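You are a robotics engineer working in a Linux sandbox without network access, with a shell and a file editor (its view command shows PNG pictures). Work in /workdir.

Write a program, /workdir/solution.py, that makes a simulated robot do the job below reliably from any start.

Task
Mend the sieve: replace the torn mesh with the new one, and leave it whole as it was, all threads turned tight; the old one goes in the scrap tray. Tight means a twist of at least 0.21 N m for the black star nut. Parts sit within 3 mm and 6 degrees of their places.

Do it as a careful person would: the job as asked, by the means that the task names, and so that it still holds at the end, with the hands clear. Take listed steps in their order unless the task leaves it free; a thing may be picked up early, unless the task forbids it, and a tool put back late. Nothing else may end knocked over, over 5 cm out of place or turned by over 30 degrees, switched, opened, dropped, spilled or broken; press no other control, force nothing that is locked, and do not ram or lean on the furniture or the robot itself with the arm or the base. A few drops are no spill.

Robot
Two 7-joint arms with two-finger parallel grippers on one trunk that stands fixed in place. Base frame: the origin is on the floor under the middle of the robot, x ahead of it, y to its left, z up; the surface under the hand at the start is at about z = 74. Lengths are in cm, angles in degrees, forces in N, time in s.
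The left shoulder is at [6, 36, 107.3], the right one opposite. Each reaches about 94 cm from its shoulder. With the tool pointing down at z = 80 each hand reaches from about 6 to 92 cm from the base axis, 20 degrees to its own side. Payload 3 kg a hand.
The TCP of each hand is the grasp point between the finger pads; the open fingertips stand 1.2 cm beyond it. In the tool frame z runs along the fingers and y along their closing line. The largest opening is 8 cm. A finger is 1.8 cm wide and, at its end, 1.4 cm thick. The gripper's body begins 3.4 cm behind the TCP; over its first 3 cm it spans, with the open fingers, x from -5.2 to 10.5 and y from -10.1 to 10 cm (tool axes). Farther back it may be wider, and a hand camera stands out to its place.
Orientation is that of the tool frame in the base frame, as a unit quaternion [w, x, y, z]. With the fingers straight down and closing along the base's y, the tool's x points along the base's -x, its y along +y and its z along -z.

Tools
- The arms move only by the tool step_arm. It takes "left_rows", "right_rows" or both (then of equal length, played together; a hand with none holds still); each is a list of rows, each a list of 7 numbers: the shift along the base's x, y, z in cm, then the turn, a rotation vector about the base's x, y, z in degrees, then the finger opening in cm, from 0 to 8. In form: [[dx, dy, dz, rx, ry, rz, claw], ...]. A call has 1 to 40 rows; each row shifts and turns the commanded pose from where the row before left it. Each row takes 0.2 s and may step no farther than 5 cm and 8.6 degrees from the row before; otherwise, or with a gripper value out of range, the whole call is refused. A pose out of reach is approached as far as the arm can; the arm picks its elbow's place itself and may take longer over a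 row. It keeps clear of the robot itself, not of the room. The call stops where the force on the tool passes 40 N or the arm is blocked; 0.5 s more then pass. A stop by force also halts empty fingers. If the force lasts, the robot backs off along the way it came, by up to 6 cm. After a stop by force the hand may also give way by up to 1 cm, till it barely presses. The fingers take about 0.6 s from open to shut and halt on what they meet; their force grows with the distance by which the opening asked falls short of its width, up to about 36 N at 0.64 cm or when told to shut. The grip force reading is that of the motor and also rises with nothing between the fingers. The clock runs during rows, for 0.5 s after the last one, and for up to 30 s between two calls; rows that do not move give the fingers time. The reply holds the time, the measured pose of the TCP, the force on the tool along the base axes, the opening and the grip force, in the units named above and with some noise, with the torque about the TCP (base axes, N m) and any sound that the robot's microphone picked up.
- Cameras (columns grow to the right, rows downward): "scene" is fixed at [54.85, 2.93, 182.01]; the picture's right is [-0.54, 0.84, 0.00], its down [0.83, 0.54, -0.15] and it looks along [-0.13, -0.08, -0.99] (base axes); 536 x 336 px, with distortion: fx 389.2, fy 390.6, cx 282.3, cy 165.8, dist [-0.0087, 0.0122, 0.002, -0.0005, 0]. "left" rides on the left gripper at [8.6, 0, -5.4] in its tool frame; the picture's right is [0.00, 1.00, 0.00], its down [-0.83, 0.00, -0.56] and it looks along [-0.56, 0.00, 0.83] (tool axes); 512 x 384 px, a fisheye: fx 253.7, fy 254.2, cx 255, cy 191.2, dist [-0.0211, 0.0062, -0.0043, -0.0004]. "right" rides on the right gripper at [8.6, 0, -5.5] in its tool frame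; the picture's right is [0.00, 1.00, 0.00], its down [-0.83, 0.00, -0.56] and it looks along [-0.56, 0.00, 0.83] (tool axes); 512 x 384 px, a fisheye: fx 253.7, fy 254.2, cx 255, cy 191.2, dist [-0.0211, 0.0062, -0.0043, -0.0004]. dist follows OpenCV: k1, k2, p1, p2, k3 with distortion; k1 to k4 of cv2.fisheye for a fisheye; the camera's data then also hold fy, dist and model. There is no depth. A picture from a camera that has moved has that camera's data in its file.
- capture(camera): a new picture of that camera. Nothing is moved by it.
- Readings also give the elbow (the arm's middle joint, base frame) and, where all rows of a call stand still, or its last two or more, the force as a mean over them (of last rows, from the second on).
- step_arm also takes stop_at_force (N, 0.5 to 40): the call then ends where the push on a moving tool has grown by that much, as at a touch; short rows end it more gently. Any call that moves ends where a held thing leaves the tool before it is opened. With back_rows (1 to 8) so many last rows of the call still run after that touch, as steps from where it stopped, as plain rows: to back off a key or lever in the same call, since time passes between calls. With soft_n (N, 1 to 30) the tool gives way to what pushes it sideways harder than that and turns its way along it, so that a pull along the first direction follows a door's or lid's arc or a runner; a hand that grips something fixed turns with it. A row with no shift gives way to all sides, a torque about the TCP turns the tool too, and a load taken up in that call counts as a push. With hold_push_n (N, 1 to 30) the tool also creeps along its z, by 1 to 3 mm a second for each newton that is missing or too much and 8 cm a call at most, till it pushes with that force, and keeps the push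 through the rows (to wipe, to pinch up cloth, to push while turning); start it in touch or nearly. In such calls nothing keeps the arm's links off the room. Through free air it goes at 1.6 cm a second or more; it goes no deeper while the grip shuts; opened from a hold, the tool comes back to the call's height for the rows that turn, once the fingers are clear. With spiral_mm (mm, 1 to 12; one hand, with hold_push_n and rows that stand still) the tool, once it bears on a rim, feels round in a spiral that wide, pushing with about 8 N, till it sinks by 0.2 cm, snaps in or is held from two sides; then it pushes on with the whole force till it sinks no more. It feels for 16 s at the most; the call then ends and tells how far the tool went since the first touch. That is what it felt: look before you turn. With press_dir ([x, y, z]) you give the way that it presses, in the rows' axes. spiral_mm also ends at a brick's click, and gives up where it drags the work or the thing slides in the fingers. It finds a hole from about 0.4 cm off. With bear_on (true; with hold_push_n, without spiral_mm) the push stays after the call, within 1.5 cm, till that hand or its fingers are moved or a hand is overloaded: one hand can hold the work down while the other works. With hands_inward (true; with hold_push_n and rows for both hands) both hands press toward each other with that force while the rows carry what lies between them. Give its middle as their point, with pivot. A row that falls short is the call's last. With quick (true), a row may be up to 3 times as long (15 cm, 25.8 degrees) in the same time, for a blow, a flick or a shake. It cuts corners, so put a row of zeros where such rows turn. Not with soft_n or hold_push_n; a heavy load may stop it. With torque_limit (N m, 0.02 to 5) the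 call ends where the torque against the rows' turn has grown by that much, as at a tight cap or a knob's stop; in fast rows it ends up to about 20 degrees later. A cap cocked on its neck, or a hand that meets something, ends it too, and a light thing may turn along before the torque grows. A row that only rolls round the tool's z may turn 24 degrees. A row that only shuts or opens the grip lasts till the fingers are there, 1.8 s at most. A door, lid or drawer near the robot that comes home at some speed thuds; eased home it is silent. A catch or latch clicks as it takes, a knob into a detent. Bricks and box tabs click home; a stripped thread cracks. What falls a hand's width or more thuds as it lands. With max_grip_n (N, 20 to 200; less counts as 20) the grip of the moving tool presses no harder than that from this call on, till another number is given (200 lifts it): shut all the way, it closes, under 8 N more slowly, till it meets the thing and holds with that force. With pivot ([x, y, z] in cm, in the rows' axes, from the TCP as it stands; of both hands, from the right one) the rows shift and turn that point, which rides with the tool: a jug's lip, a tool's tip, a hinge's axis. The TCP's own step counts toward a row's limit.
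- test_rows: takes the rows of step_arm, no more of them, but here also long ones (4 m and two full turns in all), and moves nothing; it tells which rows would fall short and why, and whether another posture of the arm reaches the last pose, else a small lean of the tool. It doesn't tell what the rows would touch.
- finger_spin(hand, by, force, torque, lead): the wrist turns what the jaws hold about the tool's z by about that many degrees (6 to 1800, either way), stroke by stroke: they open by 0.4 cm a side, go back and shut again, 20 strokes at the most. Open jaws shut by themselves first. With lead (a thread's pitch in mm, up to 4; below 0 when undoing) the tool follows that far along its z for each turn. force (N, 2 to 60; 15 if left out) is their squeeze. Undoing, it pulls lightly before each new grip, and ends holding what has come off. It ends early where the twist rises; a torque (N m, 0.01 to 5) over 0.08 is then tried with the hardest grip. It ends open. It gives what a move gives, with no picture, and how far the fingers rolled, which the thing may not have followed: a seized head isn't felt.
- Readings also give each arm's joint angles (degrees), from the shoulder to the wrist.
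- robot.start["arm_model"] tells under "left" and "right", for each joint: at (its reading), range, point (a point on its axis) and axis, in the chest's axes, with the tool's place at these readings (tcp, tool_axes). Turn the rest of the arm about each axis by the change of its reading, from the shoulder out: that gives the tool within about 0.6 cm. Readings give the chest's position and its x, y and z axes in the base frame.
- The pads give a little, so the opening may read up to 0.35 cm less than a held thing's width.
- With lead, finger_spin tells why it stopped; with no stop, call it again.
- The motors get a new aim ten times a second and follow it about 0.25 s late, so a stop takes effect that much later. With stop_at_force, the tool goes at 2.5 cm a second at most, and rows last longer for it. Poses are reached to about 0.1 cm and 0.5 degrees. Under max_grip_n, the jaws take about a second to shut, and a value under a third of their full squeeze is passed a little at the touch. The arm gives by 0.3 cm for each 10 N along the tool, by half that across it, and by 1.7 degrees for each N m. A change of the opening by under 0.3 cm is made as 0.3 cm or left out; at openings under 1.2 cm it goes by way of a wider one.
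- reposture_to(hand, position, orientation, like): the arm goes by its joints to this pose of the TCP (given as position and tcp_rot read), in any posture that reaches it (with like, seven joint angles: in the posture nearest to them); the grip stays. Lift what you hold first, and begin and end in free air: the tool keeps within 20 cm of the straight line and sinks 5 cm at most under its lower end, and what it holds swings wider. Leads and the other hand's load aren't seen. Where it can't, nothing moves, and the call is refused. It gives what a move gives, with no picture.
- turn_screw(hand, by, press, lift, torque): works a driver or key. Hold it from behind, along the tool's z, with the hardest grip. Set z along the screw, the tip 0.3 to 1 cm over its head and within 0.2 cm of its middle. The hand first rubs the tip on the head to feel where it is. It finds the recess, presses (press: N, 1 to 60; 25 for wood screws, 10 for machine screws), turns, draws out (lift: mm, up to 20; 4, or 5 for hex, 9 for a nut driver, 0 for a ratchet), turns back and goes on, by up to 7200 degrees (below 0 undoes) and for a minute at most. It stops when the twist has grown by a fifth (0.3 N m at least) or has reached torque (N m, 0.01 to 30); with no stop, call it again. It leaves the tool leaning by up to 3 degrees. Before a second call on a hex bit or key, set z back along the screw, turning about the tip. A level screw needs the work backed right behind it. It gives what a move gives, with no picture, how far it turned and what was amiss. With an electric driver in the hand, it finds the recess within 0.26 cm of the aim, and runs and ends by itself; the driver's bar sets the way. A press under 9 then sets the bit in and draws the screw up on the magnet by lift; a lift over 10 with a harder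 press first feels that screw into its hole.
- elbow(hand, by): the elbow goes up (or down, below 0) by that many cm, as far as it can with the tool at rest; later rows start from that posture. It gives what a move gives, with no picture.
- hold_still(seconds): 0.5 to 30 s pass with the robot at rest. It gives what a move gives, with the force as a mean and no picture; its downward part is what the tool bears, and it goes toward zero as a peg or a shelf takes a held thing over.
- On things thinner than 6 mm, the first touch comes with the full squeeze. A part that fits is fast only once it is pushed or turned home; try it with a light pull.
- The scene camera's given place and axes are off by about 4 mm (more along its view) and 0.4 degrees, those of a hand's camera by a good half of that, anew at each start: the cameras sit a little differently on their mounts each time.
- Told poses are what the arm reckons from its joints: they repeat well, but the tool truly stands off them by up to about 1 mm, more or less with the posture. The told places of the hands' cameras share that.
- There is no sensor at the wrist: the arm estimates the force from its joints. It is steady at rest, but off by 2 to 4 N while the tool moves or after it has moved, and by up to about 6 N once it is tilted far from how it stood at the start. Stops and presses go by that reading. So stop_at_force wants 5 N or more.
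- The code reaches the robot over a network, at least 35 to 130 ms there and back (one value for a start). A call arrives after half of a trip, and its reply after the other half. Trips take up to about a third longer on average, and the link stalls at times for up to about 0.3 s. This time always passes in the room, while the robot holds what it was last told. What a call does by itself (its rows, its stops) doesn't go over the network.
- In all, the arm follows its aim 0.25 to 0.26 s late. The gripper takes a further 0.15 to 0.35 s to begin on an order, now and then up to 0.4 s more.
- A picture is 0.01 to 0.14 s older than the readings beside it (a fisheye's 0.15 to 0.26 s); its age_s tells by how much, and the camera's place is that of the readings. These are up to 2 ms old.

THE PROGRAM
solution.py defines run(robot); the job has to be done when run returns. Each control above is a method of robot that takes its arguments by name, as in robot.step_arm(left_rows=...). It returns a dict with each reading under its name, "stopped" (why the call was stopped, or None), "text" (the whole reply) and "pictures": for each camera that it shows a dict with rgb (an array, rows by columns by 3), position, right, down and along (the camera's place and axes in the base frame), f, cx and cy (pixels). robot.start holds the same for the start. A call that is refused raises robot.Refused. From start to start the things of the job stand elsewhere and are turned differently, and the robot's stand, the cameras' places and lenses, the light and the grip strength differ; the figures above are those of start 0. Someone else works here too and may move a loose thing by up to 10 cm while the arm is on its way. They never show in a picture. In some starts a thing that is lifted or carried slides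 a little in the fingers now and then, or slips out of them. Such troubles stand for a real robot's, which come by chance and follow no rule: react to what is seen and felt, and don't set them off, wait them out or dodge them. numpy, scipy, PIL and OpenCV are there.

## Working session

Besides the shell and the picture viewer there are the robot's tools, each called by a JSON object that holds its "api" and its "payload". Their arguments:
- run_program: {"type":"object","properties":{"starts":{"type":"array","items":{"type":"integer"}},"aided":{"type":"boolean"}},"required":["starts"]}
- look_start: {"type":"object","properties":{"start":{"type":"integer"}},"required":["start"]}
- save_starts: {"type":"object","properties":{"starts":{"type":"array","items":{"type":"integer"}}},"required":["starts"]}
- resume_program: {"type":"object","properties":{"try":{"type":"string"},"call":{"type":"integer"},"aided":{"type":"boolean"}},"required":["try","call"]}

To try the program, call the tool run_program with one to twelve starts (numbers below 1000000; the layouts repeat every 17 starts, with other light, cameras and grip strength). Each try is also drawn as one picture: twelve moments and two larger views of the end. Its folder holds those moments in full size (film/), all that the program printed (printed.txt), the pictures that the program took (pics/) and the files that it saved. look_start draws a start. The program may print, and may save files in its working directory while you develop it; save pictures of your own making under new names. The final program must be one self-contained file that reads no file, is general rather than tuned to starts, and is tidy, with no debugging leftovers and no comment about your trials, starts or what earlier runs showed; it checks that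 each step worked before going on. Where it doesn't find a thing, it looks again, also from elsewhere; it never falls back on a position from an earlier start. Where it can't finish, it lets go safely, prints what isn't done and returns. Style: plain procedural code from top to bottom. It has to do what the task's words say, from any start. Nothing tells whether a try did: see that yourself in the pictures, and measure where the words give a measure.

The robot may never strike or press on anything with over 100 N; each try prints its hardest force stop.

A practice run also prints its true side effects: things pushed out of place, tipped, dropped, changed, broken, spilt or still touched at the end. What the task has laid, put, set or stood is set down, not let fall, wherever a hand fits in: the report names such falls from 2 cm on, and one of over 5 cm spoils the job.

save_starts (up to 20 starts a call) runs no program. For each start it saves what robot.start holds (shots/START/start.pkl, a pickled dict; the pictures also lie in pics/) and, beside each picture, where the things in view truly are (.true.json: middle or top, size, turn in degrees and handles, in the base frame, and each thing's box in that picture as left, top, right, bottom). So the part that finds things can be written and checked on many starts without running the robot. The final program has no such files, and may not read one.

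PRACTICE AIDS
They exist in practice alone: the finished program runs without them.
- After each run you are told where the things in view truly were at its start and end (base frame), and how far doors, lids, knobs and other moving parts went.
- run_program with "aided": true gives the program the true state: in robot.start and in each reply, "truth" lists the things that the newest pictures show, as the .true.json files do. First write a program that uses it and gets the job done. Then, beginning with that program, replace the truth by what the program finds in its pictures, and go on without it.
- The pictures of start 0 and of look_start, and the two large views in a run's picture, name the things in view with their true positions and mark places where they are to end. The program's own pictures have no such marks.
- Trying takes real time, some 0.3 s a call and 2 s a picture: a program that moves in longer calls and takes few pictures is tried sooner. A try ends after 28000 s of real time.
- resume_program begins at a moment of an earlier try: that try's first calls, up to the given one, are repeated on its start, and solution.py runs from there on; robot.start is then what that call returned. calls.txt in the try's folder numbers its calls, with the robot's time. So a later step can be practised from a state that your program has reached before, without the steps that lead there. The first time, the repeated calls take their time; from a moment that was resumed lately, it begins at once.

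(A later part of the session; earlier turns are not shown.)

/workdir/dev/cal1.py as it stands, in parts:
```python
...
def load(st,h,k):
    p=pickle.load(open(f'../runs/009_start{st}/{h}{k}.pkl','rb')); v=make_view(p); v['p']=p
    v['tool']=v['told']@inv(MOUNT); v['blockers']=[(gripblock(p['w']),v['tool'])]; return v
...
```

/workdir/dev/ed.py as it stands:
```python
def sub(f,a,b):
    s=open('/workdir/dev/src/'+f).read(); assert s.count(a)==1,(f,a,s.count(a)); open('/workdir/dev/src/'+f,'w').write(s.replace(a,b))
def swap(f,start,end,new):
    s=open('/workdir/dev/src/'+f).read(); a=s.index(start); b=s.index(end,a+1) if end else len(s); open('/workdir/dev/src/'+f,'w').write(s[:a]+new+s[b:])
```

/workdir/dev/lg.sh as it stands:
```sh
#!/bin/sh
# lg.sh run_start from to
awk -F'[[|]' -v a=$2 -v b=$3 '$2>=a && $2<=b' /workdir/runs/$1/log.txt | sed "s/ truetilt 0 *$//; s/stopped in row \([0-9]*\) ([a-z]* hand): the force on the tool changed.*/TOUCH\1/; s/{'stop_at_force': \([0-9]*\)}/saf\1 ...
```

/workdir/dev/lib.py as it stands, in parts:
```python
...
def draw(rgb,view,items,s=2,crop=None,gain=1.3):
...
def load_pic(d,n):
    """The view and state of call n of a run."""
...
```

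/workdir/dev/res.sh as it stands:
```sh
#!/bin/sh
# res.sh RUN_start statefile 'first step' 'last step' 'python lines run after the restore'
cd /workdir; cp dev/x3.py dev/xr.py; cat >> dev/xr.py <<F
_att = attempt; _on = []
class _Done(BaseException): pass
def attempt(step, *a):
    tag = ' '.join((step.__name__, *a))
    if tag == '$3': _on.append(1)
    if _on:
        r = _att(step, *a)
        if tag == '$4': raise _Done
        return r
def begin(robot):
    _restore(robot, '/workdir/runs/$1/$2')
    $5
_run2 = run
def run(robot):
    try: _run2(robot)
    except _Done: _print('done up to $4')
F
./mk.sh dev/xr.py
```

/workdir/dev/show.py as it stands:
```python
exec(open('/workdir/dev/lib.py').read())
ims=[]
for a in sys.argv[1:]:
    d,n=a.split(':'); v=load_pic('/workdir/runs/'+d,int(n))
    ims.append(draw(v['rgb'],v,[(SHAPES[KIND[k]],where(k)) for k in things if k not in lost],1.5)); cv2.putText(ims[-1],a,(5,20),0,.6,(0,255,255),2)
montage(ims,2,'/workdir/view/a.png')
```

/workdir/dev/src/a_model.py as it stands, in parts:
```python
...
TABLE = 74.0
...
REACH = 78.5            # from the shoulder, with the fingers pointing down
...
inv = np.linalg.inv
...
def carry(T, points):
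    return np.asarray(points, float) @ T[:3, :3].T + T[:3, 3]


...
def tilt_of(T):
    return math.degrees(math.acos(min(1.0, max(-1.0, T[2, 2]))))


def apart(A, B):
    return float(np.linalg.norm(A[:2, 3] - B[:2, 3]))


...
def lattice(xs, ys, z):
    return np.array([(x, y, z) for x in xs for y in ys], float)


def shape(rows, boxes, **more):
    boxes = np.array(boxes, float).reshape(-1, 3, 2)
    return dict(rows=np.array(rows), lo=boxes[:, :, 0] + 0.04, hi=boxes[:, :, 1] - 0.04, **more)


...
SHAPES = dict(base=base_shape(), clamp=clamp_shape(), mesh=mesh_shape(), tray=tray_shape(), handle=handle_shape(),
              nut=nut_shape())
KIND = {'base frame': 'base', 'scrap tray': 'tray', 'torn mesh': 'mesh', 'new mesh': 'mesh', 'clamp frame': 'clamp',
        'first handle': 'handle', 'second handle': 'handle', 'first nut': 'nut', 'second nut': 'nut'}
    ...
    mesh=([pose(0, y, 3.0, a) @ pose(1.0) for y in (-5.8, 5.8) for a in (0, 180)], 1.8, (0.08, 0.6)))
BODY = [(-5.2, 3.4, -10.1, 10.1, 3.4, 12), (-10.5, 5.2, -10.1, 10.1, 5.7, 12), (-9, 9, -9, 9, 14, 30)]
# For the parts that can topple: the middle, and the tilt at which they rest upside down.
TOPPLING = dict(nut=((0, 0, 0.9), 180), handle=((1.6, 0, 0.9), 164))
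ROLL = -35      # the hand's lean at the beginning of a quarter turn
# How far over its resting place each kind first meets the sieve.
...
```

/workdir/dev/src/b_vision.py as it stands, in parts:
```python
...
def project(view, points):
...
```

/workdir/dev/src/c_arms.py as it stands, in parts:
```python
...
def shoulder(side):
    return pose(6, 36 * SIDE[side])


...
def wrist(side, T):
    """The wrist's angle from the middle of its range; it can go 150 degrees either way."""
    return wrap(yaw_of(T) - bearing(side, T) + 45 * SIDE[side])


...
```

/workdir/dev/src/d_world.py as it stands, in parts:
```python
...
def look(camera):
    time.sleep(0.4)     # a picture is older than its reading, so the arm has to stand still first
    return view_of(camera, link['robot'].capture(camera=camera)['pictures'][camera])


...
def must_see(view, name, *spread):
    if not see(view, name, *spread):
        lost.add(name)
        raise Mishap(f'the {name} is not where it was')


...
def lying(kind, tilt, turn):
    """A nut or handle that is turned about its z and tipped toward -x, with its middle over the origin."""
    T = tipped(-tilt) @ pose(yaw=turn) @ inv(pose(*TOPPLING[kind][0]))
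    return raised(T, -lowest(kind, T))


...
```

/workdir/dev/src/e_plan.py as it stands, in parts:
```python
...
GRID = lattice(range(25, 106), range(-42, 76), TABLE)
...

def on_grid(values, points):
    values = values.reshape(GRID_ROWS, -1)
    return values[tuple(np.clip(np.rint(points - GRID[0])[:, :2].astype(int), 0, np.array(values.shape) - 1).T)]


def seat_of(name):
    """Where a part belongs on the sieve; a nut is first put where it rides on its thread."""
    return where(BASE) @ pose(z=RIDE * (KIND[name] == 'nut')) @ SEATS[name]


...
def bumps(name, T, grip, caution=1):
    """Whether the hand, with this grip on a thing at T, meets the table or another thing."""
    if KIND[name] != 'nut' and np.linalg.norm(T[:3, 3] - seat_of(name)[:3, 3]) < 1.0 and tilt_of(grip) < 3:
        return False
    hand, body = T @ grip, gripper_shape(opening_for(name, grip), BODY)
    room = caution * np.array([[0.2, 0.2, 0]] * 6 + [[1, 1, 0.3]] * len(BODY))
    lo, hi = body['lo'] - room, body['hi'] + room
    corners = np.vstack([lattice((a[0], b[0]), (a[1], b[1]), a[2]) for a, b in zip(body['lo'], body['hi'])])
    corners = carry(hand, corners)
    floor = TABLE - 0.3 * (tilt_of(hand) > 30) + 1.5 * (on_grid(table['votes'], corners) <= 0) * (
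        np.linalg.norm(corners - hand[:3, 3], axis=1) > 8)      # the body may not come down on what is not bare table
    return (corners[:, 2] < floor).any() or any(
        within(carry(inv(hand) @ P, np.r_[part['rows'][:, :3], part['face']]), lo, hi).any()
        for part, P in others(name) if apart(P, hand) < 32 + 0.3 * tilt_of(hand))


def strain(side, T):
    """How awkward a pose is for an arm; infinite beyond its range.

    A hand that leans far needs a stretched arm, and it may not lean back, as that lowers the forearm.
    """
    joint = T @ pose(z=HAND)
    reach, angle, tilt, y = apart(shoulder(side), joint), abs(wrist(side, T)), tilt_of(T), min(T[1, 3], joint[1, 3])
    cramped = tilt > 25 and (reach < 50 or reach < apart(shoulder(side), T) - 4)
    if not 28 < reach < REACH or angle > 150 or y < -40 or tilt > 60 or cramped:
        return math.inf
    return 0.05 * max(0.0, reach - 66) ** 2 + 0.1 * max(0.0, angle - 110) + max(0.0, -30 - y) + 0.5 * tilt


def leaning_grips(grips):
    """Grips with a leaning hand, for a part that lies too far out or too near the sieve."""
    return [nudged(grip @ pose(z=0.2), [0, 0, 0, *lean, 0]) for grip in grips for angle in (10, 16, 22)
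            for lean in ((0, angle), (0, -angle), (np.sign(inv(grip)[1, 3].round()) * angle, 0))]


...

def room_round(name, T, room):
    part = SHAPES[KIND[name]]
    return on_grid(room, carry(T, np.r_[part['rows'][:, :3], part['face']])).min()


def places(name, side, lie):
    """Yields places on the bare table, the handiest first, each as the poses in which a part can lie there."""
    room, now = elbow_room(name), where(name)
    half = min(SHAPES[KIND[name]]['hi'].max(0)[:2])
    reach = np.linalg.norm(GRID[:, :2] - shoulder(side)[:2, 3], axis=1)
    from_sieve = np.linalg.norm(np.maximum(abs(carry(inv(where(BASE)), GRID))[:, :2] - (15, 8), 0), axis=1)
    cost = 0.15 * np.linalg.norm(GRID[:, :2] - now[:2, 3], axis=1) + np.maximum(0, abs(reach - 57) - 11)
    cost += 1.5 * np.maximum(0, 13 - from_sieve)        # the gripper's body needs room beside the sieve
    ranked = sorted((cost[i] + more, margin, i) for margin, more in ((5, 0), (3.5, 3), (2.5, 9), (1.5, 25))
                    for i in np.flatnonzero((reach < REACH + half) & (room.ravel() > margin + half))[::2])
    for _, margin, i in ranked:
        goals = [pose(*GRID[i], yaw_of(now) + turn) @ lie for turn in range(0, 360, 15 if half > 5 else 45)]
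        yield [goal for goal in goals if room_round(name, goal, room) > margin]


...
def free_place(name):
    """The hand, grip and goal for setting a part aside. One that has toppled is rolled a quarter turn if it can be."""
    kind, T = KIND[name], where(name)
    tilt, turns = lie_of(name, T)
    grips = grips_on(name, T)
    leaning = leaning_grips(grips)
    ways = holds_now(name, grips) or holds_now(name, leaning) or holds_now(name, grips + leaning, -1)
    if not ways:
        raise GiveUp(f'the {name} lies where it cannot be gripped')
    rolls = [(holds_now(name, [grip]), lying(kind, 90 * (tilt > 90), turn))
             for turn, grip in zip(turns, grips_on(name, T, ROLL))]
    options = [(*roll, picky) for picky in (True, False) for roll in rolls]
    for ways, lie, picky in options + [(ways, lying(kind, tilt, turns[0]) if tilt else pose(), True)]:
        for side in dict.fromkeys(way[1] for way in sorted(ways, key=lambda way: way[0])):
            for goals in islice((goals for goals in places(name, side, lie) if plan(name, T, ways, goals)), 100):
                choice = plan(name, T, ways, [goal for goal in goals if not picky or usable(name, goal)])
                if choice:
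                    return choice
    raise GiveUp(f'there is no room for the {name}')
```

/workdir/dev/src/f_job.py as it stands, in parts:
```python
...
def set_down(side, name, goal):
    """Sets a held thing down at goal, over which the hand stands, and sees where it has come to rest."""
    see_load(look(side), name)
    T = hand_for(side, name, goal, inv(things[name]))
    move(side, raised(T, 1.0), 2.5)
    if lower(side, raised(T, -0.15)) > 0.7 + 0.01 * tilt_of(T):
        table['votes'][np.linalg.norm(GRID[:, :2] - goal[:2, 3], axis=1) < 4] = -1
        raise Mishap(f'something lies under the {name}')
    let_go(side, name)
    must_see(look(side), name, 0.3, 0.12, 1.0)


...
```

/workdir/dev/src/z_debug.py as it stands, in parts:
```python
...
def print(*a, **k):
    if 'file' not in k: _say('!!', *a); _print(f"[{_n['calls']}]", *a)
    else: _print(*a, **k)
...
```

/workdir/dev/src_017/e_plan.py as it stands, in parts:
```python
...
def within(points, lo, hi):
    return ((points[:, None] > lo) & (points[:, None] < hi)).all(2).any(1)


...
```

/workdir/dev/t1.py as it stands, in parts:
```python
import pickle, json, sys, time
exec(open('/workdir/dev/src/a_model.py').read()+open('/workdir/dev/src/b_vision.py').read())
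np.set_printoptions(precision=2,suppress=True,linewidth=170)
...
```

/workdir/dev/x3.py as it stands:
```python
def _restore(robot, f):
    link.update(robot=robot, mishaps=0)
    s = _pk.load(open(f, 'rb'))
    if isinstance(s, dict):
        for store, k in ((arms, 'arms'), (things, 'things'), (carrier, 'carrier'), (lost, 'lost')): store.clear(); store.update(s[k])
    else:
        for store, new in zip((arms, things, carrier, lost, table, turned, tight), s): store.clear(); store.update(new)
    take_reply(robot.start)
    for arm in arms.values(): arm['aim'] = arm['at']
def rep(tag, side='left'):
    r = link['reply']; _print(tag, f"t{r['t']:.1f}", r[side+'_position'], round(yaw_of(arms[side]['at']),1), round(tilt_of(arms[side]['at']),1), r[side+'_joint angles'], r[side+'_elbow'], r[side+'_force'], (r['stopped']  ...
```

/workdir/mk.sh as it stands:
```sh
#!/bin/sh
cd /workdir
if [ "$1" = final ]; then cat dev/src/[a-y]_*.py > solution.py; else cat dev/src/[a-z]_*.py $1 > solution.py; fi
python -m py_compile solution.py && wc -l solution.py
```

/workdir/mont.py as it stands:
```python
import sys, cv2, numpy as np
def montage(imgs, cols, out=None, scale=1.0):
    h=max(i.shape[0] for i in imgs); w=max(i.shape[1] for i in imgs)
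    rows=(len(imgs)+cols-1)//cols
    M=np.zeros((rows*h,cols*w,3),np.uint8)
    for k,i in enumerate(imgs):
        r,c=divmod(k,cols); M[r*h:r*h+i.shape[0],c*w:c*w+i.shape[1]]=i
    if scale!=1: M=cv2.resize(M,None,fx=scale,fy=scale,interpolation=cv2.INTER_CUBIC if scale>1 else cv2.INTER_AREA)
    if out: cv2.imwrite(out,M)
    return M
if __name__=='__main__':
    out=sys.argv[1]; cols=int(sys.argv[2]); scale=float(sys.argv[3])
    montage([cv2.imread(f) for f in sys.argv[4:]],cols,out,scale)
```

View /workdir/view/a.png

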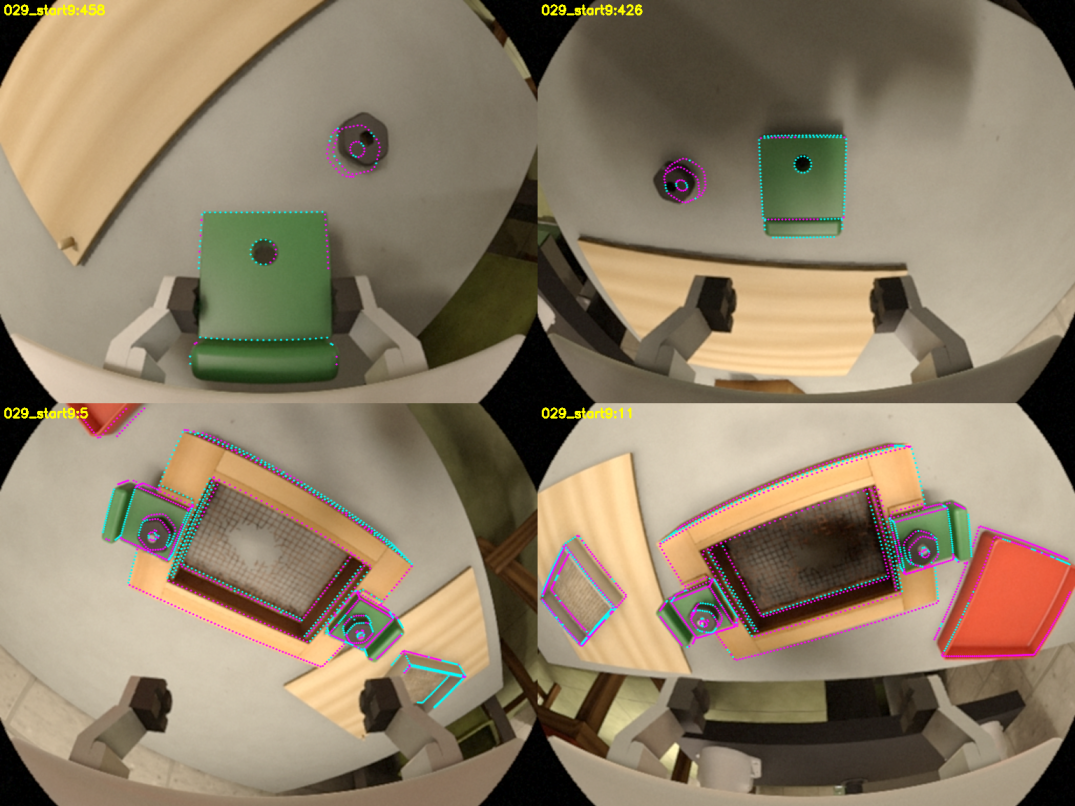

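```bash
cd /workdir; python - <<'E'
exec(open('/workdir/dev/lib.py').read())
ims=[cv2.imread('runs/029_start9/film/11_772s.png')]
print(ims[0].shape)
best=[]
for f in sorted(glob.glob('runs/029_start9/s0*.pkl')):
    s=pickle.load(open(f,'rb')); v=s['T']
    if s['camera']!='scene': d=np.array([58,88,88])-v[:3,3]; best.append((d@v[:3,2]/np.linalg.norm(d),int(f[-8:-4]),v[:3,3]))
best.sort(key=lambda b:-b[0]); print(best[:5])
ims=[cv2.resize(ims[0],(512,384))]
for _,n,_ in best[:3]:
    v=load_pic('/workdir/runs/029_start9',n); im=draw(v['rgb'],v,[],1)
    for y in (70,80,90):
        u=project(v,lattice(range(40,90,5),[y],74.))
        for p in u: cv2.circle(im,(int(p[0]),int(p[1])),2,(0,0,255),-1)
    ims.append(im)
montage(ims,2,'view/a.png')
E
```

```text
(400, 640, 3)
[(np.float64(0.8272734907273573), 433, array([68.26, 56.51, 82.54])), (np.float64(0.7564253044830473), 435, array([68.19, 56.66, 77.88])), (np.float64(0.5477788049802288), 5, array([ 54.99,   3.36, 101.45])), (np.float64(0.45637376595228346), 167, array([72.95, -2.91, 95.21])), (np.float64(0.42240028815377006), 204, array([72.76, -2.97, 90.66]))]
```

View /workdir/view/a.png

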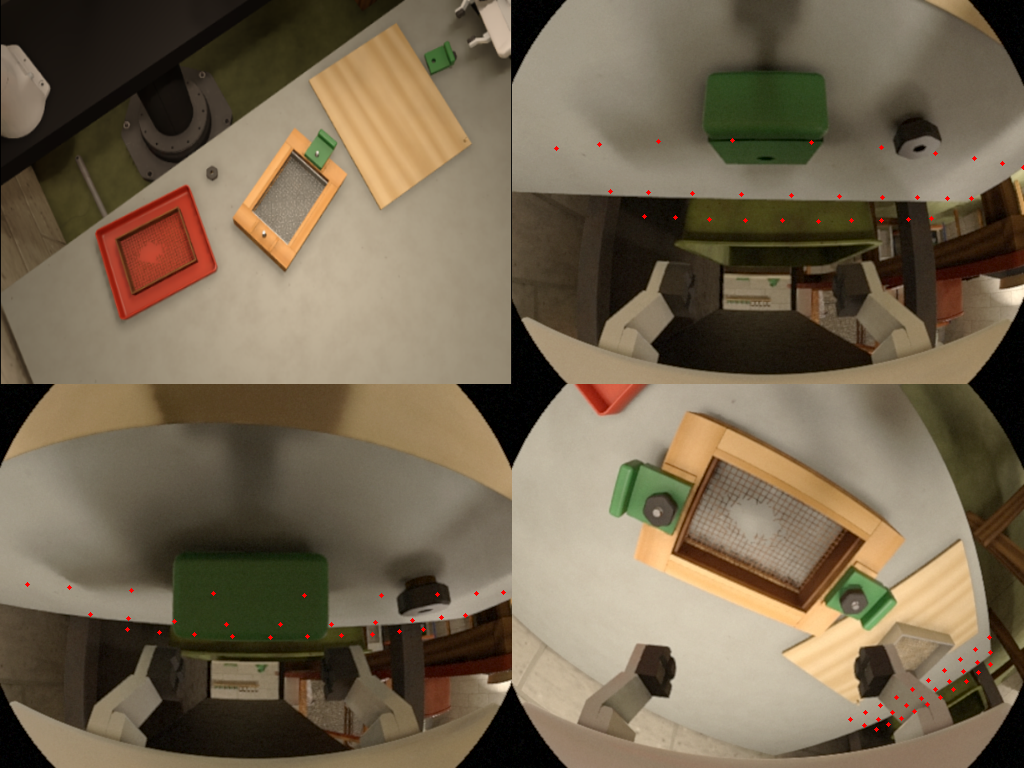

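```bash
cd /workdir; cat > /tmp/e.py <<'E'
exec(open('dev/ed.py').read())
swap('e_plan.py',"    reach, angle, tilt, y = apart(","def leaning_grips",'''    reach, angle, tilt, y = apart(shoulder(side), joint), abs(wrist(side, T)), tilt_of(T), joint[1, 3]
    cramped = tilt > 25 and (reach < 50 or reach < apart(shoulder(side), T) - 4)
    if not 28 < reach < REACH or not -40 < y < 72 or angle > 150 or tilt > 60 or cramped:
        return math.inf
    return 0.05 * max(0.0, reach - 66) ** 2 + 0.1 * max(0.0, angle - 110) + max(0.0, -30 - y, y - 62) + 0.5 * tilt


''')
sub('e_plan.py','''    cost += 1.5 * np.maximum(0, 13 - from_sieve)        # the gripper's body needs room beside the sieve
''','''    cost += 1.5 * np.maximum(0, 13 - from_sieve)        # the gripper's body needs room beside the sieve
    cost += 0.7 * np.maximum(0, abs(GRID[:, 1] - 15) - 42)      # and furniture stands at the table's ends
''')
E
python /tmp/e.py; ./mk.sh; python dev/t15.py; grep STEP runs/029_start13/log.txt | tail -2;  grep STEP runs/029_start9/log.txt | tail -1; dev/res.sh 029_start13 $(cd runs/029_start13; ls state0* | tail -1) 'put_on first nut' 'put_on first nut' "things['first nut'] = pose(*where('first nut')[:2, 3], TABLE); carrier['first nut'] = None; lost.add('first nut')"
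```

```text
1631 solution.py
019_start16 {'n:R': 1, 'n:!the first1': 1, 'n:!the first2': 1, 'n:LlL': 2, 'n:!the first0': 1, 'h:lL': 4, 'h:lRR': 1, 'h:lLL': 4, 'h:L': 1, 'n:lLlL': 3, 'n:lL': 1} 12
019_start3 {'n:!there is 0': 4, 'n:!there is 1': 2, 'n:!there is 2': 2, 'n:!there is 3': 2, 'h:R': 1, 'h:rR': 2, 'h:!there is 2': 1, 'h:!the first3': 1, 'h:lrR': 1, 'h:rRrrrrrrrr': 1, 'h:llllllllll': 2, 'h:lL': 1} 62
019_start9 {'n:rR': 4, 'n:lL': 4, 'n:!the first2': 1, 'h:rRR': 1, 'h:!the first1': 1, 'h:!the first2': 1, 'h:llllllllll': 2, 'h:lR': 1, 'h:!there is 0': 2, 'h:!there is 1': 1, 'h:lL': 1, 'n:lLlL': 1} 20
020_start1 {'n:lL': 4, 'n:lLlL': 5, 'n:!the first0': 1, 'h:lL': 4, 'h:!the first1': 1, 'h:!the first2': 1, 'h:!the first3': 1, 'h:lLL': 2, 'h:L': 1} 12
020_start11 {'n:lL': 3, 'n:!the first2': 1, 'n:lLL': 1, 'h:lL': 4, 'h:!the first2': 1, 'h:L': 2, 'h:lLL': 3, 'n:rR': 3, 'n:rL': 2} 7
020_start2 {'n:!there is 0': 4, 'n:!there is 1': 2, 'n:!there is 2': 1, 'n:lLlL': 1, 'h:llllllllll': 7, 'h:lR': 1, 'h:!there is 0': 2, 'n:llllllllll': 1, 'n:!there is 3': 1} 104
020_start5 {'n:!the first0': 2, 'n:lLlL': 3, 'n:lL': 4, 'h:lL': 1, 'h:rRR': 1, 'h:!the first2': 1, 'h:!there is 3': 1, 'h:rRrrrrrrrr': 1, 'h:llllllllll': 1, 'h:lLllllllll': 1, 'h:lLL': 3, 'n:lL!there is 2': 1} 31
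020_start6 {'n:lLlL': 2, 'n:rRR': 1, 'n:lL': 1, 'n:!the first3': 1, 'h:lL': 5, 'h:!the first2': 1, 'h:!the first3': 1, 'h:lLL': 1, 'h:LL': 2, 'n:lRR': 2, 'n:lR': 2, 'n:!the secon3': 1} 11
020_start8 {'n:!there is 0': 3, 'n:!the first1': 1, 'n:!there is 2': 2, 'n:!the first3': 1, 'n:lR': 1, 'h:!there is 0': 1, 'h:llllllllll': 4, 'h:!the first2': 1, 'h:!there is 3': 2, 'h:!there is 1': 1, 'h:!there is 2': 1, 'n:!there is 1': 1, 'n:!there is 3': 1} 54
[359|569s] STEP put_on second handle
[381|602s] STEP put_on first nut
[390|627s] STEP put_on second handle
1658 solution.py
```

{"api": "resume_program", "payload": {"try": "029_start13", "call": 395, "aided": true}}

```text
start 13: the program ran to its end; ended at 764 s after 112 calls; force stops 0; side effects: none; picture: runs/030_start13/film.png
truly, at the start (base frame, cm): sieve base frame middle [68.4, 10.5, 78.6], turned -133.0 degrees; new mesh middle [68.6, 38.3, 76.4], turned -3.0 degrees; sieve clamp frame middle [68.4, 10.5, 78.9], turned -133.0 degrees; green sieve handle middle [76.3, 19.1, 81.3], turned 47.0 degrees; green sieve handle middle [60.4, 1.9, 81.3], turned -133.0 degrees; black star nut middle [75.2, 17.9, 82.1], turned -133.0 degrees; black star nut middle [61.5, 3.1, 82.1], turned -133.0 degrees; torn mesh middle [68.4, 10.5, 77.5], turned -133.0 degrees; scrap tray top [62.6, -19.6, 74.4], turned -98.0 degrees; scrap tray middle [62.6, -19.6, 75.7], turned -98.0 degrees; mesh board middle [70.9, 45.6, 75.1], turned -110.0 degrees
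truly, at the end (base frame, cm): sieve base frame middle [68.2, 10.5, 78.6], turned -132.0 degrees; new mesh middle [68.3, 10.5, 77.5], turned 48.0 degrees; sieve clamp frame middle [68.3, 10.6, 78.9], turned -132.0 degrees; green sieve handle middle [76.2, 19.2, 81.3], turned 45.0 degrees; green sieve handle middle [60.3, 1.7, 81.3], turned -132.0 degrees; black star nut middle [53.0, 24.6, 74.8], turned 126.0 degrees; black star nut middle [49.0, -10.0, 74.8], turned -143.0 degrees; torn mesh middle [62.4, -19.5, 75.9], turned -98.0 degrees; scrap tray top [62.6, -19.6, 74.4], turned -98.0 degrees
[24] Trying again: the first nut needed another grip
[41] Trying again: the first nut needed another grip
[52] Trying again: the fingers met something over the first nut
[60] Trying again: the fingers met something over the first nut
[68] Trying again: the fingers met something over the first nut
[76] Trying again: the fingers met something over the first nut
[84] Trying again: the fingers met something over the first nut
[92] Trying again: the fingers met something over the first nut
[100] Trying again: the fingers met something over the first nut
[108] Trying again: the fingers met something over the first nut
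[109] Stopped, as a step failed again and again. Not done: put the first nut on; tighten the first nut; put the second nut on; tighten the second nut
```

```bash
cd /workdir; dev/lg.sh 030_start13 0 62 170 | grep -E 'see|load|search|topp|!!|saf' | sed 's/\[[0-9. ]*\] \([01]\.\)/\1/' | cut -c1-140;  python dev/show.py 030_start13:46 030_start13:48 2>&1 | tail -1; ls runs/030_start13/s004*
```

```text
[4|626s] search left first nut 0.79 (54.94 32.81 74.26 y45.5 t0.1)
[4|626s] toppled left first nut 0.87 (54.98 32.81 76.16 y-98.2 t179.0)
[7|633s] see first nut [0.81] (54.67 32.95 75.95 y-53.9 t178.7) err [-0.02 0.27 0.35] y20.1 truetilt 180 
[10|637s] see first nut [0.83] (54.76 32.90 75.84 y-58.7 t178.6) err [0.06 0.22 0.24] y15.3 truetilt 180 
[12|639s] see first nut [0.69] (54.76 32.89 75.83 y-54.9 t178.6) err [0.06 0.21 0.23] y19.1 truetilt 180 
[13|641s] step l n5 [54.83 32.9 75.83] aim (54.86 32.90 75.76 y-90.7 t0.1) F[-0.3 0.0 1.6] w3.98 j3 10.1 saf7 
[18|647s] load first nut [0.66 0.71] (0.01 0.06 -0.06 y39.3 t178.7) err [0.12 0.19 0.19] y10.3 truetilt 180
[20|650s] step l n3 [50.96 30.97 75.84] aim (50.94 31.02 75.51 y-98.9 t1.3) F[-0.4 -0.1 1.7] w2.73 j3 12.4 saf7 TOUCH3
[21|651s] step l n1 [50.99 31.01 75.84] aim (50.94 31.02 75.51 y-98.9 t1.3) F[0.1 -0.5 1.4] w2.73 j3 12.3 saf7 TOUCH1
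[24|653s] see first nut [0.85] (50.90 30.90 75.79 y-69.8 t179.7) 
[24|653s] !! Trying again: the first nut needed another grip
[28|658s] see first nut [0.79] (50.83 30.91 75.75 y58.3 t179.5) 
[30|660s] see first nut [0.74] (50.79 30.90 75.74 y57.4 t179.5) 
[31|662s] step l n5 [50.86 30.86 75.76] aim (50.83 30.88 75.70 y-41.0 t0.1) F[-1.0 0.4 1.5] w4.03 j3 10.4 saf7 
[36|668s] load first nut [0.68 0.7] (-0.03 0.07 -0.00 y76.8 t179.8) err [-0.01 0.06 0.1 ] y-3.2 truetilt 180
[38|670s] step l n3 [53.07 24.87 75.7] aim (53.00 24.93 75.45 y-24.8 t0.2) F[-1.0 -0.5 4.8] w2.73 j3 10.9 saf7 
[41|674s] see first nut [0.8] (52.95 24.69 75.70 y58.4 t179.7) err [-0.05 0.1 0.1 ] y-7.6 truetilt 180 
[41|674s] !! Trying again: the first nut needed another grip
[48|685s] see first nut [0.72] (53.03 24.66 75.62 y15.0 t179.8) err [0.03 0.06 0.02] y9.0 truetilt 180 
[50|686s] see first nut [0.64] (53.01 24.60 75.65 y35.8 t179.8) err [0.01 0. 0.05] y29.8 truetilt 180 
[51|689s] step l n5 [53.27 25.05 76.17] aim (53.27 25.04 75.55 y-113.5 t35.1) F[0.0 -0.8 1.6] w4.03 j3 25.9 saf7 TOUCH5
[52|690s] step l n2 [53.32 25.03 76.14] aim (53.27 25.04 75.55 y-113.5 t35.1) F[-2.0 -1.6 5.0] w4.03 j3 25.9 saf7 TOUCH2
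[52|690s] !! Trying again: the fingers met something over the first nut
[56|694s] see first nut [0.74] (53.03 24.65 75.64 y23.4 t179.8) err [0.03 0.05 0.04] y17.4 truetilt 180 
[58|696s] search left first nut 0.61 (51.14 30.43 75.33 y60.5 t4.2)
[58|696s] see first nut [0.64] (53.00 24.62 75.65 y60.4 t179.8) err [-0. 0.02 0.05] y-5.6 truetilt 180 
[59|698s] step l n5 [53.29 25.14 76.28] aim (53.36 25.07 75.52 y-114.8 t34.7) F[0.4 0.5 0.8] w4.03 j3 26.5 saf7 TOUCH5
[60|699s] step l n2 [53.31 25.04 76.23] aim (53.36 25.07 75.52 y-114.8 t34.7) F[-1.2 -0.4 2.2] w4.03 j3 26.7 saf7 TOUCH2
[60|699s] !! Trying again: the fingers met something over the first nut
ValueError: '/workdir/runs/030_start13/s0046.pkl' is not in list
runs/030_start13/s0041.pkl
runs/030_start13/s0048.pkl
```

```bash
cd /workdir; cat > /tmp/e.py <<'E'
exec(open('dev/ed.py').read())
swap('e_plan.py',"    corners = carry(hand, corners)\n","        within(carry(inv(hand) @ P","""    return carry(hand, corners)[:, 2].min() < TABLE - 0.3 * (tilt_of(hand) > 25) or any(
""")
swap('e_plan.py','def on_grid(','def seat_of(','')
swap('e_plan.py','def room_round(name, T, room):','def places(','''def room_round(name, T, room):
    part = SHAPES[KIND[name]]
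    i, j = np.rint(carry(T, np.r_[part['rows'][:, :3], part['face']]) - GRID[0]).astype(int).T[:2]
    return room[np.clip(i, 0, room.shape[0] - 1), np.clip(j, 0, room.shape[1] - 1)].min()


''')
sub('e_plan.py',"lying(kind, 90 * (tilt > 90), turn))","lying(kind, max(tilt - 85, 90 * (tilt > 90)), turn))")
swap('a_model.py',"BODY = [","# For the parts that can topple",'''BODY = [(-5.2, 3.4, -10.1, 10.1, 3.4, 12), (-10.5, -7, -4, 4, 4.6, 12), (-10.5, 5.2, -10.1, 10.1, 5.7, 12),
        (-9, 9, -9, 9, 14, 30)]
''')
sub('a_model.py',"ROLL = -35      # the hand's lean at the beginning of a quarter turn","ROLL = -30      # the hand's lean as it begins to roll such a part over; it ends at 55 degrees to the other side")
E
python /tmp/e.py; ./mk.sh; python dev/t15.py
```

```text
1625 solution.py
019_start16 {'n:R': 1, 'n:!the first1': 1, 'n:!the first2': 1, 'n:LL': 5, 'n:!the first0': 1, 'h:lL': 4, 'h:lLL': 5, 'h:L': 1, 'n:L': 1} 2
019_start3 {'n:lR': 3, 'n:lL': 1, 'n:lRlR': 5, 'n:LlR': 1, 'h:R': 2, 'h:rR': 2, 'h:!there is 2': 1, 'h:!the first3': 1, 'h:lL': 2, 'h:lLL': 1, 'h:lR': 1} 23
019_start9 {'n:lR': 8, 'n:!the first2': 1, 'h:lLL': 2, 'h:!the first1': 1, 'h:!the first2': 1, 'h:L': 1, 'h:lL': 3, 'h:lLlL': 2, 'n:lRR': 1} 4
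020_start1 {'n:lL': 4, 'n:!the first2': 1, 'n:lLlL': 1, 'n:!the first0': 1, 'h:lL': 3, 'h:!the first1': 1, 'h:!the first2': 1, 'h:!the first3': 1, 'h:lLL': 2, 'h:L': 2, 'n:LL': 1, 'n:lLL': 2} 5
020_start11 {'n:lR': 3, 'n:!the first2': 1, 'n:LL': 1, 'h:lL': 4, 'h:!the first2': 1, 'h:L': 2, 'h:lLL': 3, 'n:lL': 5} 3
020_start2 {'n:lL': 9, 'n:lLlL': 1, 'h:lR': 6, 'h:lL': 1, 'h:L': 1, 'h:lRR': 1, 'h:lRlR': 1} 12
020_start5 {'n:!the first0': 2, 'n:lLlL': 3, 'n:lL': 4, 'h:lL': 1, 'h:lLlL': 4, 'h:!the first2': 1, 'h:lLL': 2, 'h:L': 1, 'h:LlL': 1, 'n:LlL': 1} 12
020_start6 {'n:lRR': 3, 'n:lR': 1, 'n:!the first3': 1, 'h:lL': 5, 'h:!the first2': 1, 'h:!the first3': 1, 'h:lLL': 1, 'h:LL': 2, 'n:lLlL': 2, 'n:lL': 2, 'n:!the secon3': 1} 7
020_start8 {'n:lRrR': 1, 'n:!the first1': 1, 'n:lL': 2, 'n:!the first3': 1, 'n:lR': 1, 'h:LR': 1, 'h:lR': 3, 'h:!the first2': 1, 'h:lRR': 3, 'h:L': 1, 'h:RR': 1, 'n:R': 1, 'n:LlL': 2, 'n:rL': 1} 9
```

```bash
cd /workdir; cat > /tmp/e.py <<'E'
exec(open('dev/ed.py').read())
sub('f_job.py',"must_see(look(side), name, 0.3, 0.12, 1.0)","must_see(look(side), name, 0.3, 0.12, 1.0 + 0.07 * tilt_of(T))")
E
python /tmp/e.py; dev/res.sh 029_start13 $(cd runs/029_start13; ls state0* | tail -1) 'put_on first nut' 'put_on first nut' "things['first nut'] = pose(*where('first nut')[:2, 3], TABLE); carrier['first nut'] = None; lost.add('first nut')"
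```

```text
1652 solution.py
```

{"api": "resume_program", "payload": {"try": "029_start13", "call": 395, "aided": true}}

```text
start 13: the program ran to its end; ended at 900 s after 176 calls; force stops 0; side effects: none; picture: runs/031_start13/film.png
truly, at the start (base frame, cm): sieve base frame middle [68.4, 10.5, 78.6], turned -133.0 degrees; new mesh middle [68.6, 38.3, 76.4], turned -3.0 degrees; sieve clamp frame middle [68.4, 10.5, 78.9], turned -133.0 degrees; green sieve handle middle [76.3, 19.1, 81.3], turned 47.0 degrees; green sieve handle middle [60.4, 1.9, 81.3], turned -133.0 degrees; black star nut middle [75.2, 17.9, 82.1], turned -133.0 degrees; black star nut middle [61.5, 3.1, 82.1], turned -133.0 degrees; torn mesh middle [68.4, 10.5, 77.5], turned -133.0 degrees; scrap tray top [62.6, -19.6, 74.4], turned -98.0 degrees; scrap tray middle [62.6, -19.6, 75.7], turned -98.0 degrees; mesh board middle [70.9, 45.6, 75.1], turned -110.0 degrees
truly, at the end (base frame, cm): sieve base frame middle [68.2, 10.5, 78.6], turned -132.0 degrees; new mesh middle [68.3, 10.5, 77.5], turned 48.0 degrees; sieve clamp frame middle [68.3, 10.6, 78.9], turned -132.0 degrees; green sieve handle middle [76.2, 19.2, 81.3], turned 45.0 degrees; green sieve handle middle [60.3, 1.7, 81.3], turned -132.0 degrees; black star nut middle [51.2, 55.2, 75.4], turned -153.0 degrees; black star nut middle [49.0, -10.0, 74.8], turned -143.0 degrees; torn mesh middle [62.4, -19.5, 75.9], turned -98.0 degrees; scrap tray top [62.6, -19.6, 74.4], turned -98.0 degrees
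[23] Trying again: the first nut needed another grip
[27] Trying again: the first nut is not where it was
[51] Trying again: the first nut is not where it was
[72] Trying again: the first nut is not where it was
[89] Trying again: the first nut is not where it was
[106] Trying again: the first nut is not where it was
[123] Trying again: the first nut is not where it was
[140] Trying again: the first nut is not where it was
[157] Trying again: the first nut is not where it was
[172] Trying again: the first nut is not where it was
[173] Stopped, as a step failed again and again. Not done: put the first nut on; tighten the first nut; put the second nut on; tighten the second nut
```

```bash
cd /workdir; dev/res.sh 029_start9 state0390.pkl 'put_on second handle' 'put_on second handle' "things['second handle'] = pose(*where('second handle')[:2, 3], TABLE); carrier['second handle'] = None; lost.add('second handle')"
```

```text
1652 solution.py
```

{"api": "resume_program", "payload": {"try": "029_start9", "call": 404, "aided": true}}

```text
start 9: the program ran to its end; ended at 728 s after 41 calls; force stops 0; side effects: none; picture: runs/032_start9/film.png
truly, at the start (base frame, cm): sieve base frame middle [62.6, 11.6, 78.6], turned -73.0 degrees; new mesh middle [59.7, 47.4, 76.4], turned -62.0 degrees; sieve clamp frame middle [62.6, 11.6, 78.9], turned -73.0 degrees; green sieve handle middle [59.1, 22.8, 81.3], turned 107.0 degrees; green sieve handle middle [66.1, 0.4, 81.3], turned -73.0 degrees; black star nut middle [59.6, 21.2, 82.1], turned -73.0 degrees; black star nut middle [65.6, 1.9, 82.1], turned -73.0 degrees; torn mesh middle [62.6, 11.6, 77.5], turned -73.0 degrees; scrap tray top [53.8, -20.6, 74.4], turned -99.0 degrees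; scrap tray middle [53.8, -20.6, 75.7], turned -99.0 degrees; mesh board middle [60.2, 44.8, 75.1], turned -93.0 degrees
truly, at the end (base frame, cm): sieve base frame middle [62.7, 11.7, 78.6], turned -72.0 degrees; new mesh middle [62.7, 11.6, 77.5], turned -72.0 degrees; sieve clamp frame middle [62.7, 11.8, 78.9], turned -72.0 degrees; green sieve handle middle [59.0, 22.9, 81.3], turned 108.0 degrees; green sieve handle middle [82.6, 35.4, 74.9], turned 171.0 degrees; black star nut middle [59.2, 67.0, 74.8], turned 12.0 degrees; black star nut middle [47.0, -1.1, 74.8], turned -61.0 degrees; torn mesh middle [53.7, -20.6, 75.9], turned -99.0 degrees; scrap tray top [53.8, -20.6, 74.4], turned -99.0 degrees
[22] Trying again: the second handle needed another grip
[32] Trying again: the left hand fell short
[34] Trying again: the left hand fell short
[34] Stopped, as there is no room for the second handle. Not done: put the second handle on; put the first nut on; tighten the first nut; put the second nut on; tighten the second nut
[34] While leaving: there is no room for the second handle
```

```bash
cd /workdir; dev/lg.sh 031_start13 8 74 170 | grep -E 'see|load|search|topp|!!|saf' | sed 's/\[[0-9. ]*\] \([01]\.\)/\1/' | cut -c1-130; echo; dev/lg.sh 032_start9 18 41 140 | sed 's/\[[0-9. ]*\] \([01]\.\)/\1/'
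```

```text
[10|640s] see first nut [0.73] (54.84 32.75 75.70 y57.4 t179.1) err [0.14 0.06 0.1 ] y11.4 truetilt 180 
[12|641s] search left first nut 0.44 (54.55 32.21 76.08 y62.5 t4.7)
[12|641s] see first nut [0.54] (54.83 32.73 75.67 y62.7 t179.1) err [0.13 0.04 0.07] y16.7 truetilt 180 
[13|644s] step l n5 [55.32 32.74 75.65] aim (55.38 32.76 75.49 y-165.5 t29.8) F[0.7 -0.9 4.3] w3.96 j3 22.0 saf7 
[18|653s] load first nut [0.51 0.6] (0.52 0.06 -0.23 y90.6 t148.8) err [0.01 0.03 0.09] y2.6 truetilt 95
[20|656s] step l n3 [51.17 59.14 76.2] aim (51.26 59.27 76.02 y-65.3 t53.8) F[-0.9 1.7 3.4] w2.87 j3 -9.6 saf7 TOUCH3
[23|659s] search left first nut 0.3 (50.42 59.67 76.08 y47.3 t0.6)
[23|659s] see first nut [0.62] (50.78 58.76 75.54 y30.0 t93.3) err [ 0.13 -0.02 0.09] y5.0 truetilt 90 
[23|659s] !! Trying again: the first nut needed another grip
[27|665s] see first nut [0.41] (50.78 58.76 75.54 y30.0 t93.3) err [ 0.13 -0.02 0.09] y5.0 truetilt 90 FAILED
[27|665s] !! Trying again: the first nut is not where it was
[31|669s] search left first nut 0.45 (49.82 60.32 76.35 y64.3 t1.1)
[31|669s] search left first nut 0.49 (49.97 60.32 7
[31|669s] toppled left first nut 0.53 (50.74 58.89 75.61 y-58.8 t87.7)
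[34|676s] see first nut [0.81] (50.66 58.86 75.55 y-62.3 t88.1) err [0. 0.07 0.18] y-27.3 truetilt 90 
[37|681s] see first nut [0.72] (50.72 58.85 75.35 y-56.9 t88.5) err [ 0.07 0.07 -0.03] y-21.9 truetilt 90 
[39|682s] search left first nut 0.32 (49.71 60.82 75.57 y-47.8 t7.8)
[39|682s] see first nut [0.58] (50.73 58.88 75.37 y-57.1 t88.5) err [ 0.08 0.1 -0.01] y-22.1 truetilt 90 
[40|685s] step l n5 [50.24 60.07 76.29] aim (50.13 60.03 76.20 y-64.2 t28.6) F[-0.6 -0.4 1.7] w3.98 j3 15.5 saf7 
[45|692s] load first nut [0.67 0.78] (0.86 0.06 -1.35 y6.4 t60.9) err [ 0.1 -0.08 -0.03] y-0.5 truetilt 7
[47|695s] step l n3 [50.36 56.44 76.62] aim (50.27 56.34 75.40 y-62.0 t55.9) F[-2.3 2.1 1.9] w2.69 j3 -5.4 saf7 TOUCH2
[48|696s] step l n3 [50.39 56.48 76.63] aim (50.27 56.34 75.40 y-62.0 t55.9) F[-1.9 1.9 2.7] w2.69 j3 -5.4 saf7 TOUCH2
[51|699s] see first nut [0.0] (50.16 57.07 75.16 y-55.5 t5.1) err [-1.07 1.94 0.55] y-22.5 truetilt 90 FAILED
[51|699s] !! Trying again: the first nut is not where it was
[55|703s] search left first nut 0.53 (50.60 55.98 76.24 y-12.5 t0.2)
[55|703s] search left first nut 0.53 (50.36 55.8
[55|703s] toppled left first nut 0.08 (46.18 65.55 75.71 y149.4 t89.1)
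[58|709s] see first nut [0.15] (50.60 55.98 76.24 y-12.5 t0.2) err [-0.6 0.78 1.64] y20.5 truetilt 90 FAILED
[61|713s] search left first nut 0.35 (50.41 55.29 74.36 y-57.5 t0.7)
[61|713s] search left first nut 0.45 (50.89 55.57 74
[61|713s] toppled left first nut 0.64 (50.66 55.78 75.93 y118.0 t91.9)
[64|722s] search left first nut 0.38 (50.46 55.31 74.53 y156.9 t0.2)
[64|722s] see first nut [0.61] (50.83 55.99 75.46 y120.3 t91.9) err [0. 0.08 0.03] y-26.7 truetilt 90 
[70|733s] search left first nut 0.28 (51.76 53.98 74.37 y121.0 t1.0)
[70|733s] see first nut [0.52] (50.81 55.84 75.51 y122.9 t91.7) err [-0.02 -0.07 0.09] y-24.1 truetilt 90 
[72|735s] see first nut [0.41] (50.81 55.84 75.51 y122.9 t91.7) err [-0.02 -0.07 0.09] y-24.1 truetilt 90 FAILED
[72|735s] !! Trying again: the first nut is not where it was

[18|685s] step l n2 [84.09 34.92 78.16] aim (84.06 34.96 78.23 y92.4 t0.8) F[0.8 0.1 -1.6] w4.88 j3 -21.4 
[19|686s] step l n3 [84.17 34.93 77.22] aim (84.06 34.96 77.08 y92.4 t0.8) F[-1.5 0.5 2.9] w4.88 j3 -21.2 saf7 
[20|687s] step l n1 [84.16 34.96 77.01] aim (84.07 34.96 77.12 y92.4 t0.8) F[0.2 0.5 -0.4] w5.56 j3 -21.2 
[21|689s] step l n3 [84.06 34.97 84.02] aim (84.07 34.96 84.11 y92.4 t0.8) F[1.6 0.3 -1.4] w5.56 j3 -22.2 
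[22|689s] see second handle [0.84] (84.25 33.22 75.78 y-87.1 t164.2) err [-0.03 0.04 -0.03] y-179.1 truetilt 164 
[22|689s] !! Trying again: the second handle needed another grip
[23|690s] step l n2 [84.12 34.94 87.97] aim (84.08 35.00 88.00 y92.3 t0.6) F[2.1 1.6 -2.3] w5.56 j3 -22.7 
[24|696s] step l n26 [84.16 35.46 87.93] aim (84.15 35.45 88.00 y-87.6 t30.2) F[-0.2 2.2 -0.5] w5.96 j3 27.4 
[25|697s] step l n2 [84.1 35.42 83.16] aim (84.15 35.45 83.13 y-87.6 t30.2) F[0.4 1.7 0.3] w5.96 j3 26.8 
[26|697s] see second handle [0.97] (84.34 33.13 75.78 y-87.8 t164.3) err [ 0.06 -0.05 -0.03] y-179.8 truetilt 164 
[27|699s] step l n2 [84.16 35.37 78.51] aim (84.25 35.36 78.53 y-87.8 t30.3) F[0.3 2.5 0.2] w5.96 j3 26.1 
[28|699s] see second handle [0.81] (84.33 33.12 75.84 y-87.5 t164.2) err [ 0.06 -0.06 0.03] y-179.5 truetilt 164 
[29|701s] step l n5 [84.26 35.27 76.14] aim (84.34 35.32 76.21 y-87.7 t30.5) F[0.5 1.1 -0.8] w5.96 j3 25.8 saf7 
[30|703s] step l n1 [84.26 35.33 76.09] aim (84.34 35.32 76.21 y-87.7 t30.5) F[-0.8 0.6 0.2] w4.94 j3 25.9 
[31|705s] step l n7 [84.32 35.31 86.49] aim (84.34 35.32 86.53 y-87.7 t30.5) F[2.1 -0.2 -3.8] w4.94 j3 27.2 
[32|709s] step l n31 [83.53 35.98 86.5] aim (82.97 36.62 86.53 y92.9 t44.0) F[0.4 1.6 -1.9] w4.94 j3 -3.7 
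[32|709s] !! Trying again: the left hand fell short
[33|710s] step l n2 [83.57 36.01 88.26] aim (83.53 35.98 88.20 y6.6 t8.4) F[1.1 0.0 -0.3] w4.94 j3 -1.6 
[34|712s] step l n16 [83.44 36.04 88.23] aim (82.93 40.53 88.20 y96.2 t43.9) F[-0.5 -0.7 -1.9] w4.94 j3 -1.4 
[34|712s] !! Trying again: the left hand fell short
[34|712s] !! Stopped as there is no room for the second handle. Not done: put the second handle on; put the first nut on; tighten the first 
[34|712s] !! While leaving: there is no room for the second handle
[35|718s] step l n26 [83.17 36.08 78.46] aim (83.44 36.04 75.58 y7.5 t8.8) F[-0.7 1.7 0.3] w4.94 j3 -0.4 saf7 
[36|720s] step l n1 [83.16 36.07 78.46] aim (83.17 36.08 78.46 y7.5 t8.6) F[-0.6 1.6 0.5] w5.64 j3 -0.4 
[37|721s] step l n3 [83.21 36.03 85.43] aim (83.17 36.08 85.46 y7.5 t8.6) F[-0.8 0.3 -1.7] w5.64 j3 -0.5 
[38|722s] step l n1 [83.16 36.04 88.01] aim (83.21 36.03 88.00 y7.5 t8.6) F[1.1 -0.4 0.2] w5.64 j3 -0.5 
[39|723s] step l n2 [83.2 36.06 92.93] aim (83.21 36.03 93.00 y7.5 t8.6) F[0.0 0.5 -0.7] w5.64 j3 -0.4 
[40|728s] repo l n0 [31.02 31.94 119.98] aim (83.21 36.03 93.00 y7.5 t8.6) F[-0.2 0.7 -0.6] w5.64 j3 0.5 
[41|728s] step l n1 [30.94 32.07 119.97] aim (31.00 32.00 120.00 y0.0 t0.0) F[2.9 1.4 -1.4] w5.64 j3 0.7 
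[41|728s] END {'first nut': 3660 'second nut': 2460 'new mesh': 0 'clamp': 0 'first handle': 0 'second handle': 0} [ 0.14 -0.07 0.17 -0.03 0
```

```bash
cd /workdir; for r in 029_start14 029_start15 029_start7 029_start10 023_start2 024_start2; do echo $r; grep -E 't(5[0-9]|3[3-6])\.[0-9]\) .*stop_at' runs/$r/log.txt | sed "s/stopped in row \([0-9]*\).*/TOUCH\1/; s/  */ /g; s/{.*}//" | cut -c1-130; done
```

```text
029_start14
[395|610s] step l n5 [47.74, 10.27, 76.04] aim (47.73 10.27 76.05 y70.5 t35.1) F[1.7, -0.9, 0.3] w4.0 j3 -57.8  
[404|626s] step l n3 [48.59, 11.48, 75.65] aim (48.50 11.45 75.33 y46.5 t54.8) F[-0.9, -1.3, 1.5] w2.7 j3 30.1  TOUCH3
[405|627s] step l n1 [48.55, 11.47, 75.65] aim (48.50 11.45 75.33 y46.5 t54.8) F[-0.6, -1.4, 1.6] w2.7 j3 30.1  TOUCH1
[626|944s] step r n5 [53.08, 3.34, 76.18] aim (53.00 3.35 76.14 y-34.3 t34.9) F[0.1, 1.2, -1.0] w4.0 j3 -39.6  
[633|959s] step r n3 [46.5, 13.66, 75.93] aim (46.51 13.56 75.41 y142.0 t56.6) F[-2.1, 0.4, 0.6] w2.7 j3 -0.7  TOUCH3
[634|960s] step r n2 [46.53, 13.65, 75.94] aim (46.51 13.56 75.41 y142.0 t56.6) F[-0.4, 0.5, 0.4] w2.7 j3 -0.8  TOUCH2
029_start15
029_start7
029_start10
023_start2
[10|378s] step l n5 [45.57, -8.12, 75.67] aim (45.48 -8.11 75.65 y24.9 t34.9) F[-0.9, 1.1, 1.0] w3.97 j3 -41.4  
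[17|392s] step l n3 [44.36, -8.38, 75.96] aim (44.23 -8.35 75.69 y-155.1 t55.2) F[-1.0, 2.5, 2.0] w2.91 j3 -4.4  TOUCH3
[42|431s] step r n5 [46.79, 12.94, 75.5] aim (46.85 12.90 75.52 y-2.9 t35.5) F[0.1, 1.2, 0.4] w6.01 j3 -35.8  TOUCH5
[49|445s] step r n3 [45.14, 15.01, 77.74] aim (45.20 15.05 77.07 y177.0 t54.3) F[1.4, 0.0, -0.6] w4.93 j3 8.4  TOUCH3
[50|446s] step r n2 [45.14, 15.02, 77.74] aim (45.20 15.05 77.07 y177.0 t54.3) F[1.5, -0.2, -0.7] w4.93 j3 8.4  TOUCH2
[63|465s] step r n5 [45.88, 1.04, 75.5] aim (45.96 0.99 75.49 y-2.7 t35.7) F[1.5, 1.7, 1.5] w6.04 j3 -50.8  
[72|480s] step r n3 [46.39, 23.63, 77.84] aim (46.49 23.58 77.17 y132.3 t54.8) F[2.1, 0.1, 1.4] w4.93 j3 -23.8  TOUCH3
[73|481s] step r n2 [46.4, 23.63, 77.84] aim (46.49 23.58 77.17 y132.3 t54.8) F[1.8, 0.2, 1.9] w4.93 j3 -23.7  TOUCH2
024_start2
[48|554s] step r n5 [45.37, -14.0, 75.66] aim (45.41 -14.01 75.59 y-15.2 t35.2) F[0.9, 0.7, 1.6] w4.03 j3 125.2  
[57|570s] step r n3 [43.25, 1.29, 76.04] aim (43.30 1.27 75.28 y164.7 t57.7) F[0.2, 1.1, 0.8] w2.91 j3 -47.1  TOUCH3
[58|571s] step r n2 [43.27, 1.33, 76.05] aim (43.30 1.27 75.28 y164.7 t57.7) F[0.4, 1.7, 1.4] w2.91 j3 -47.0  TOUCH2
```

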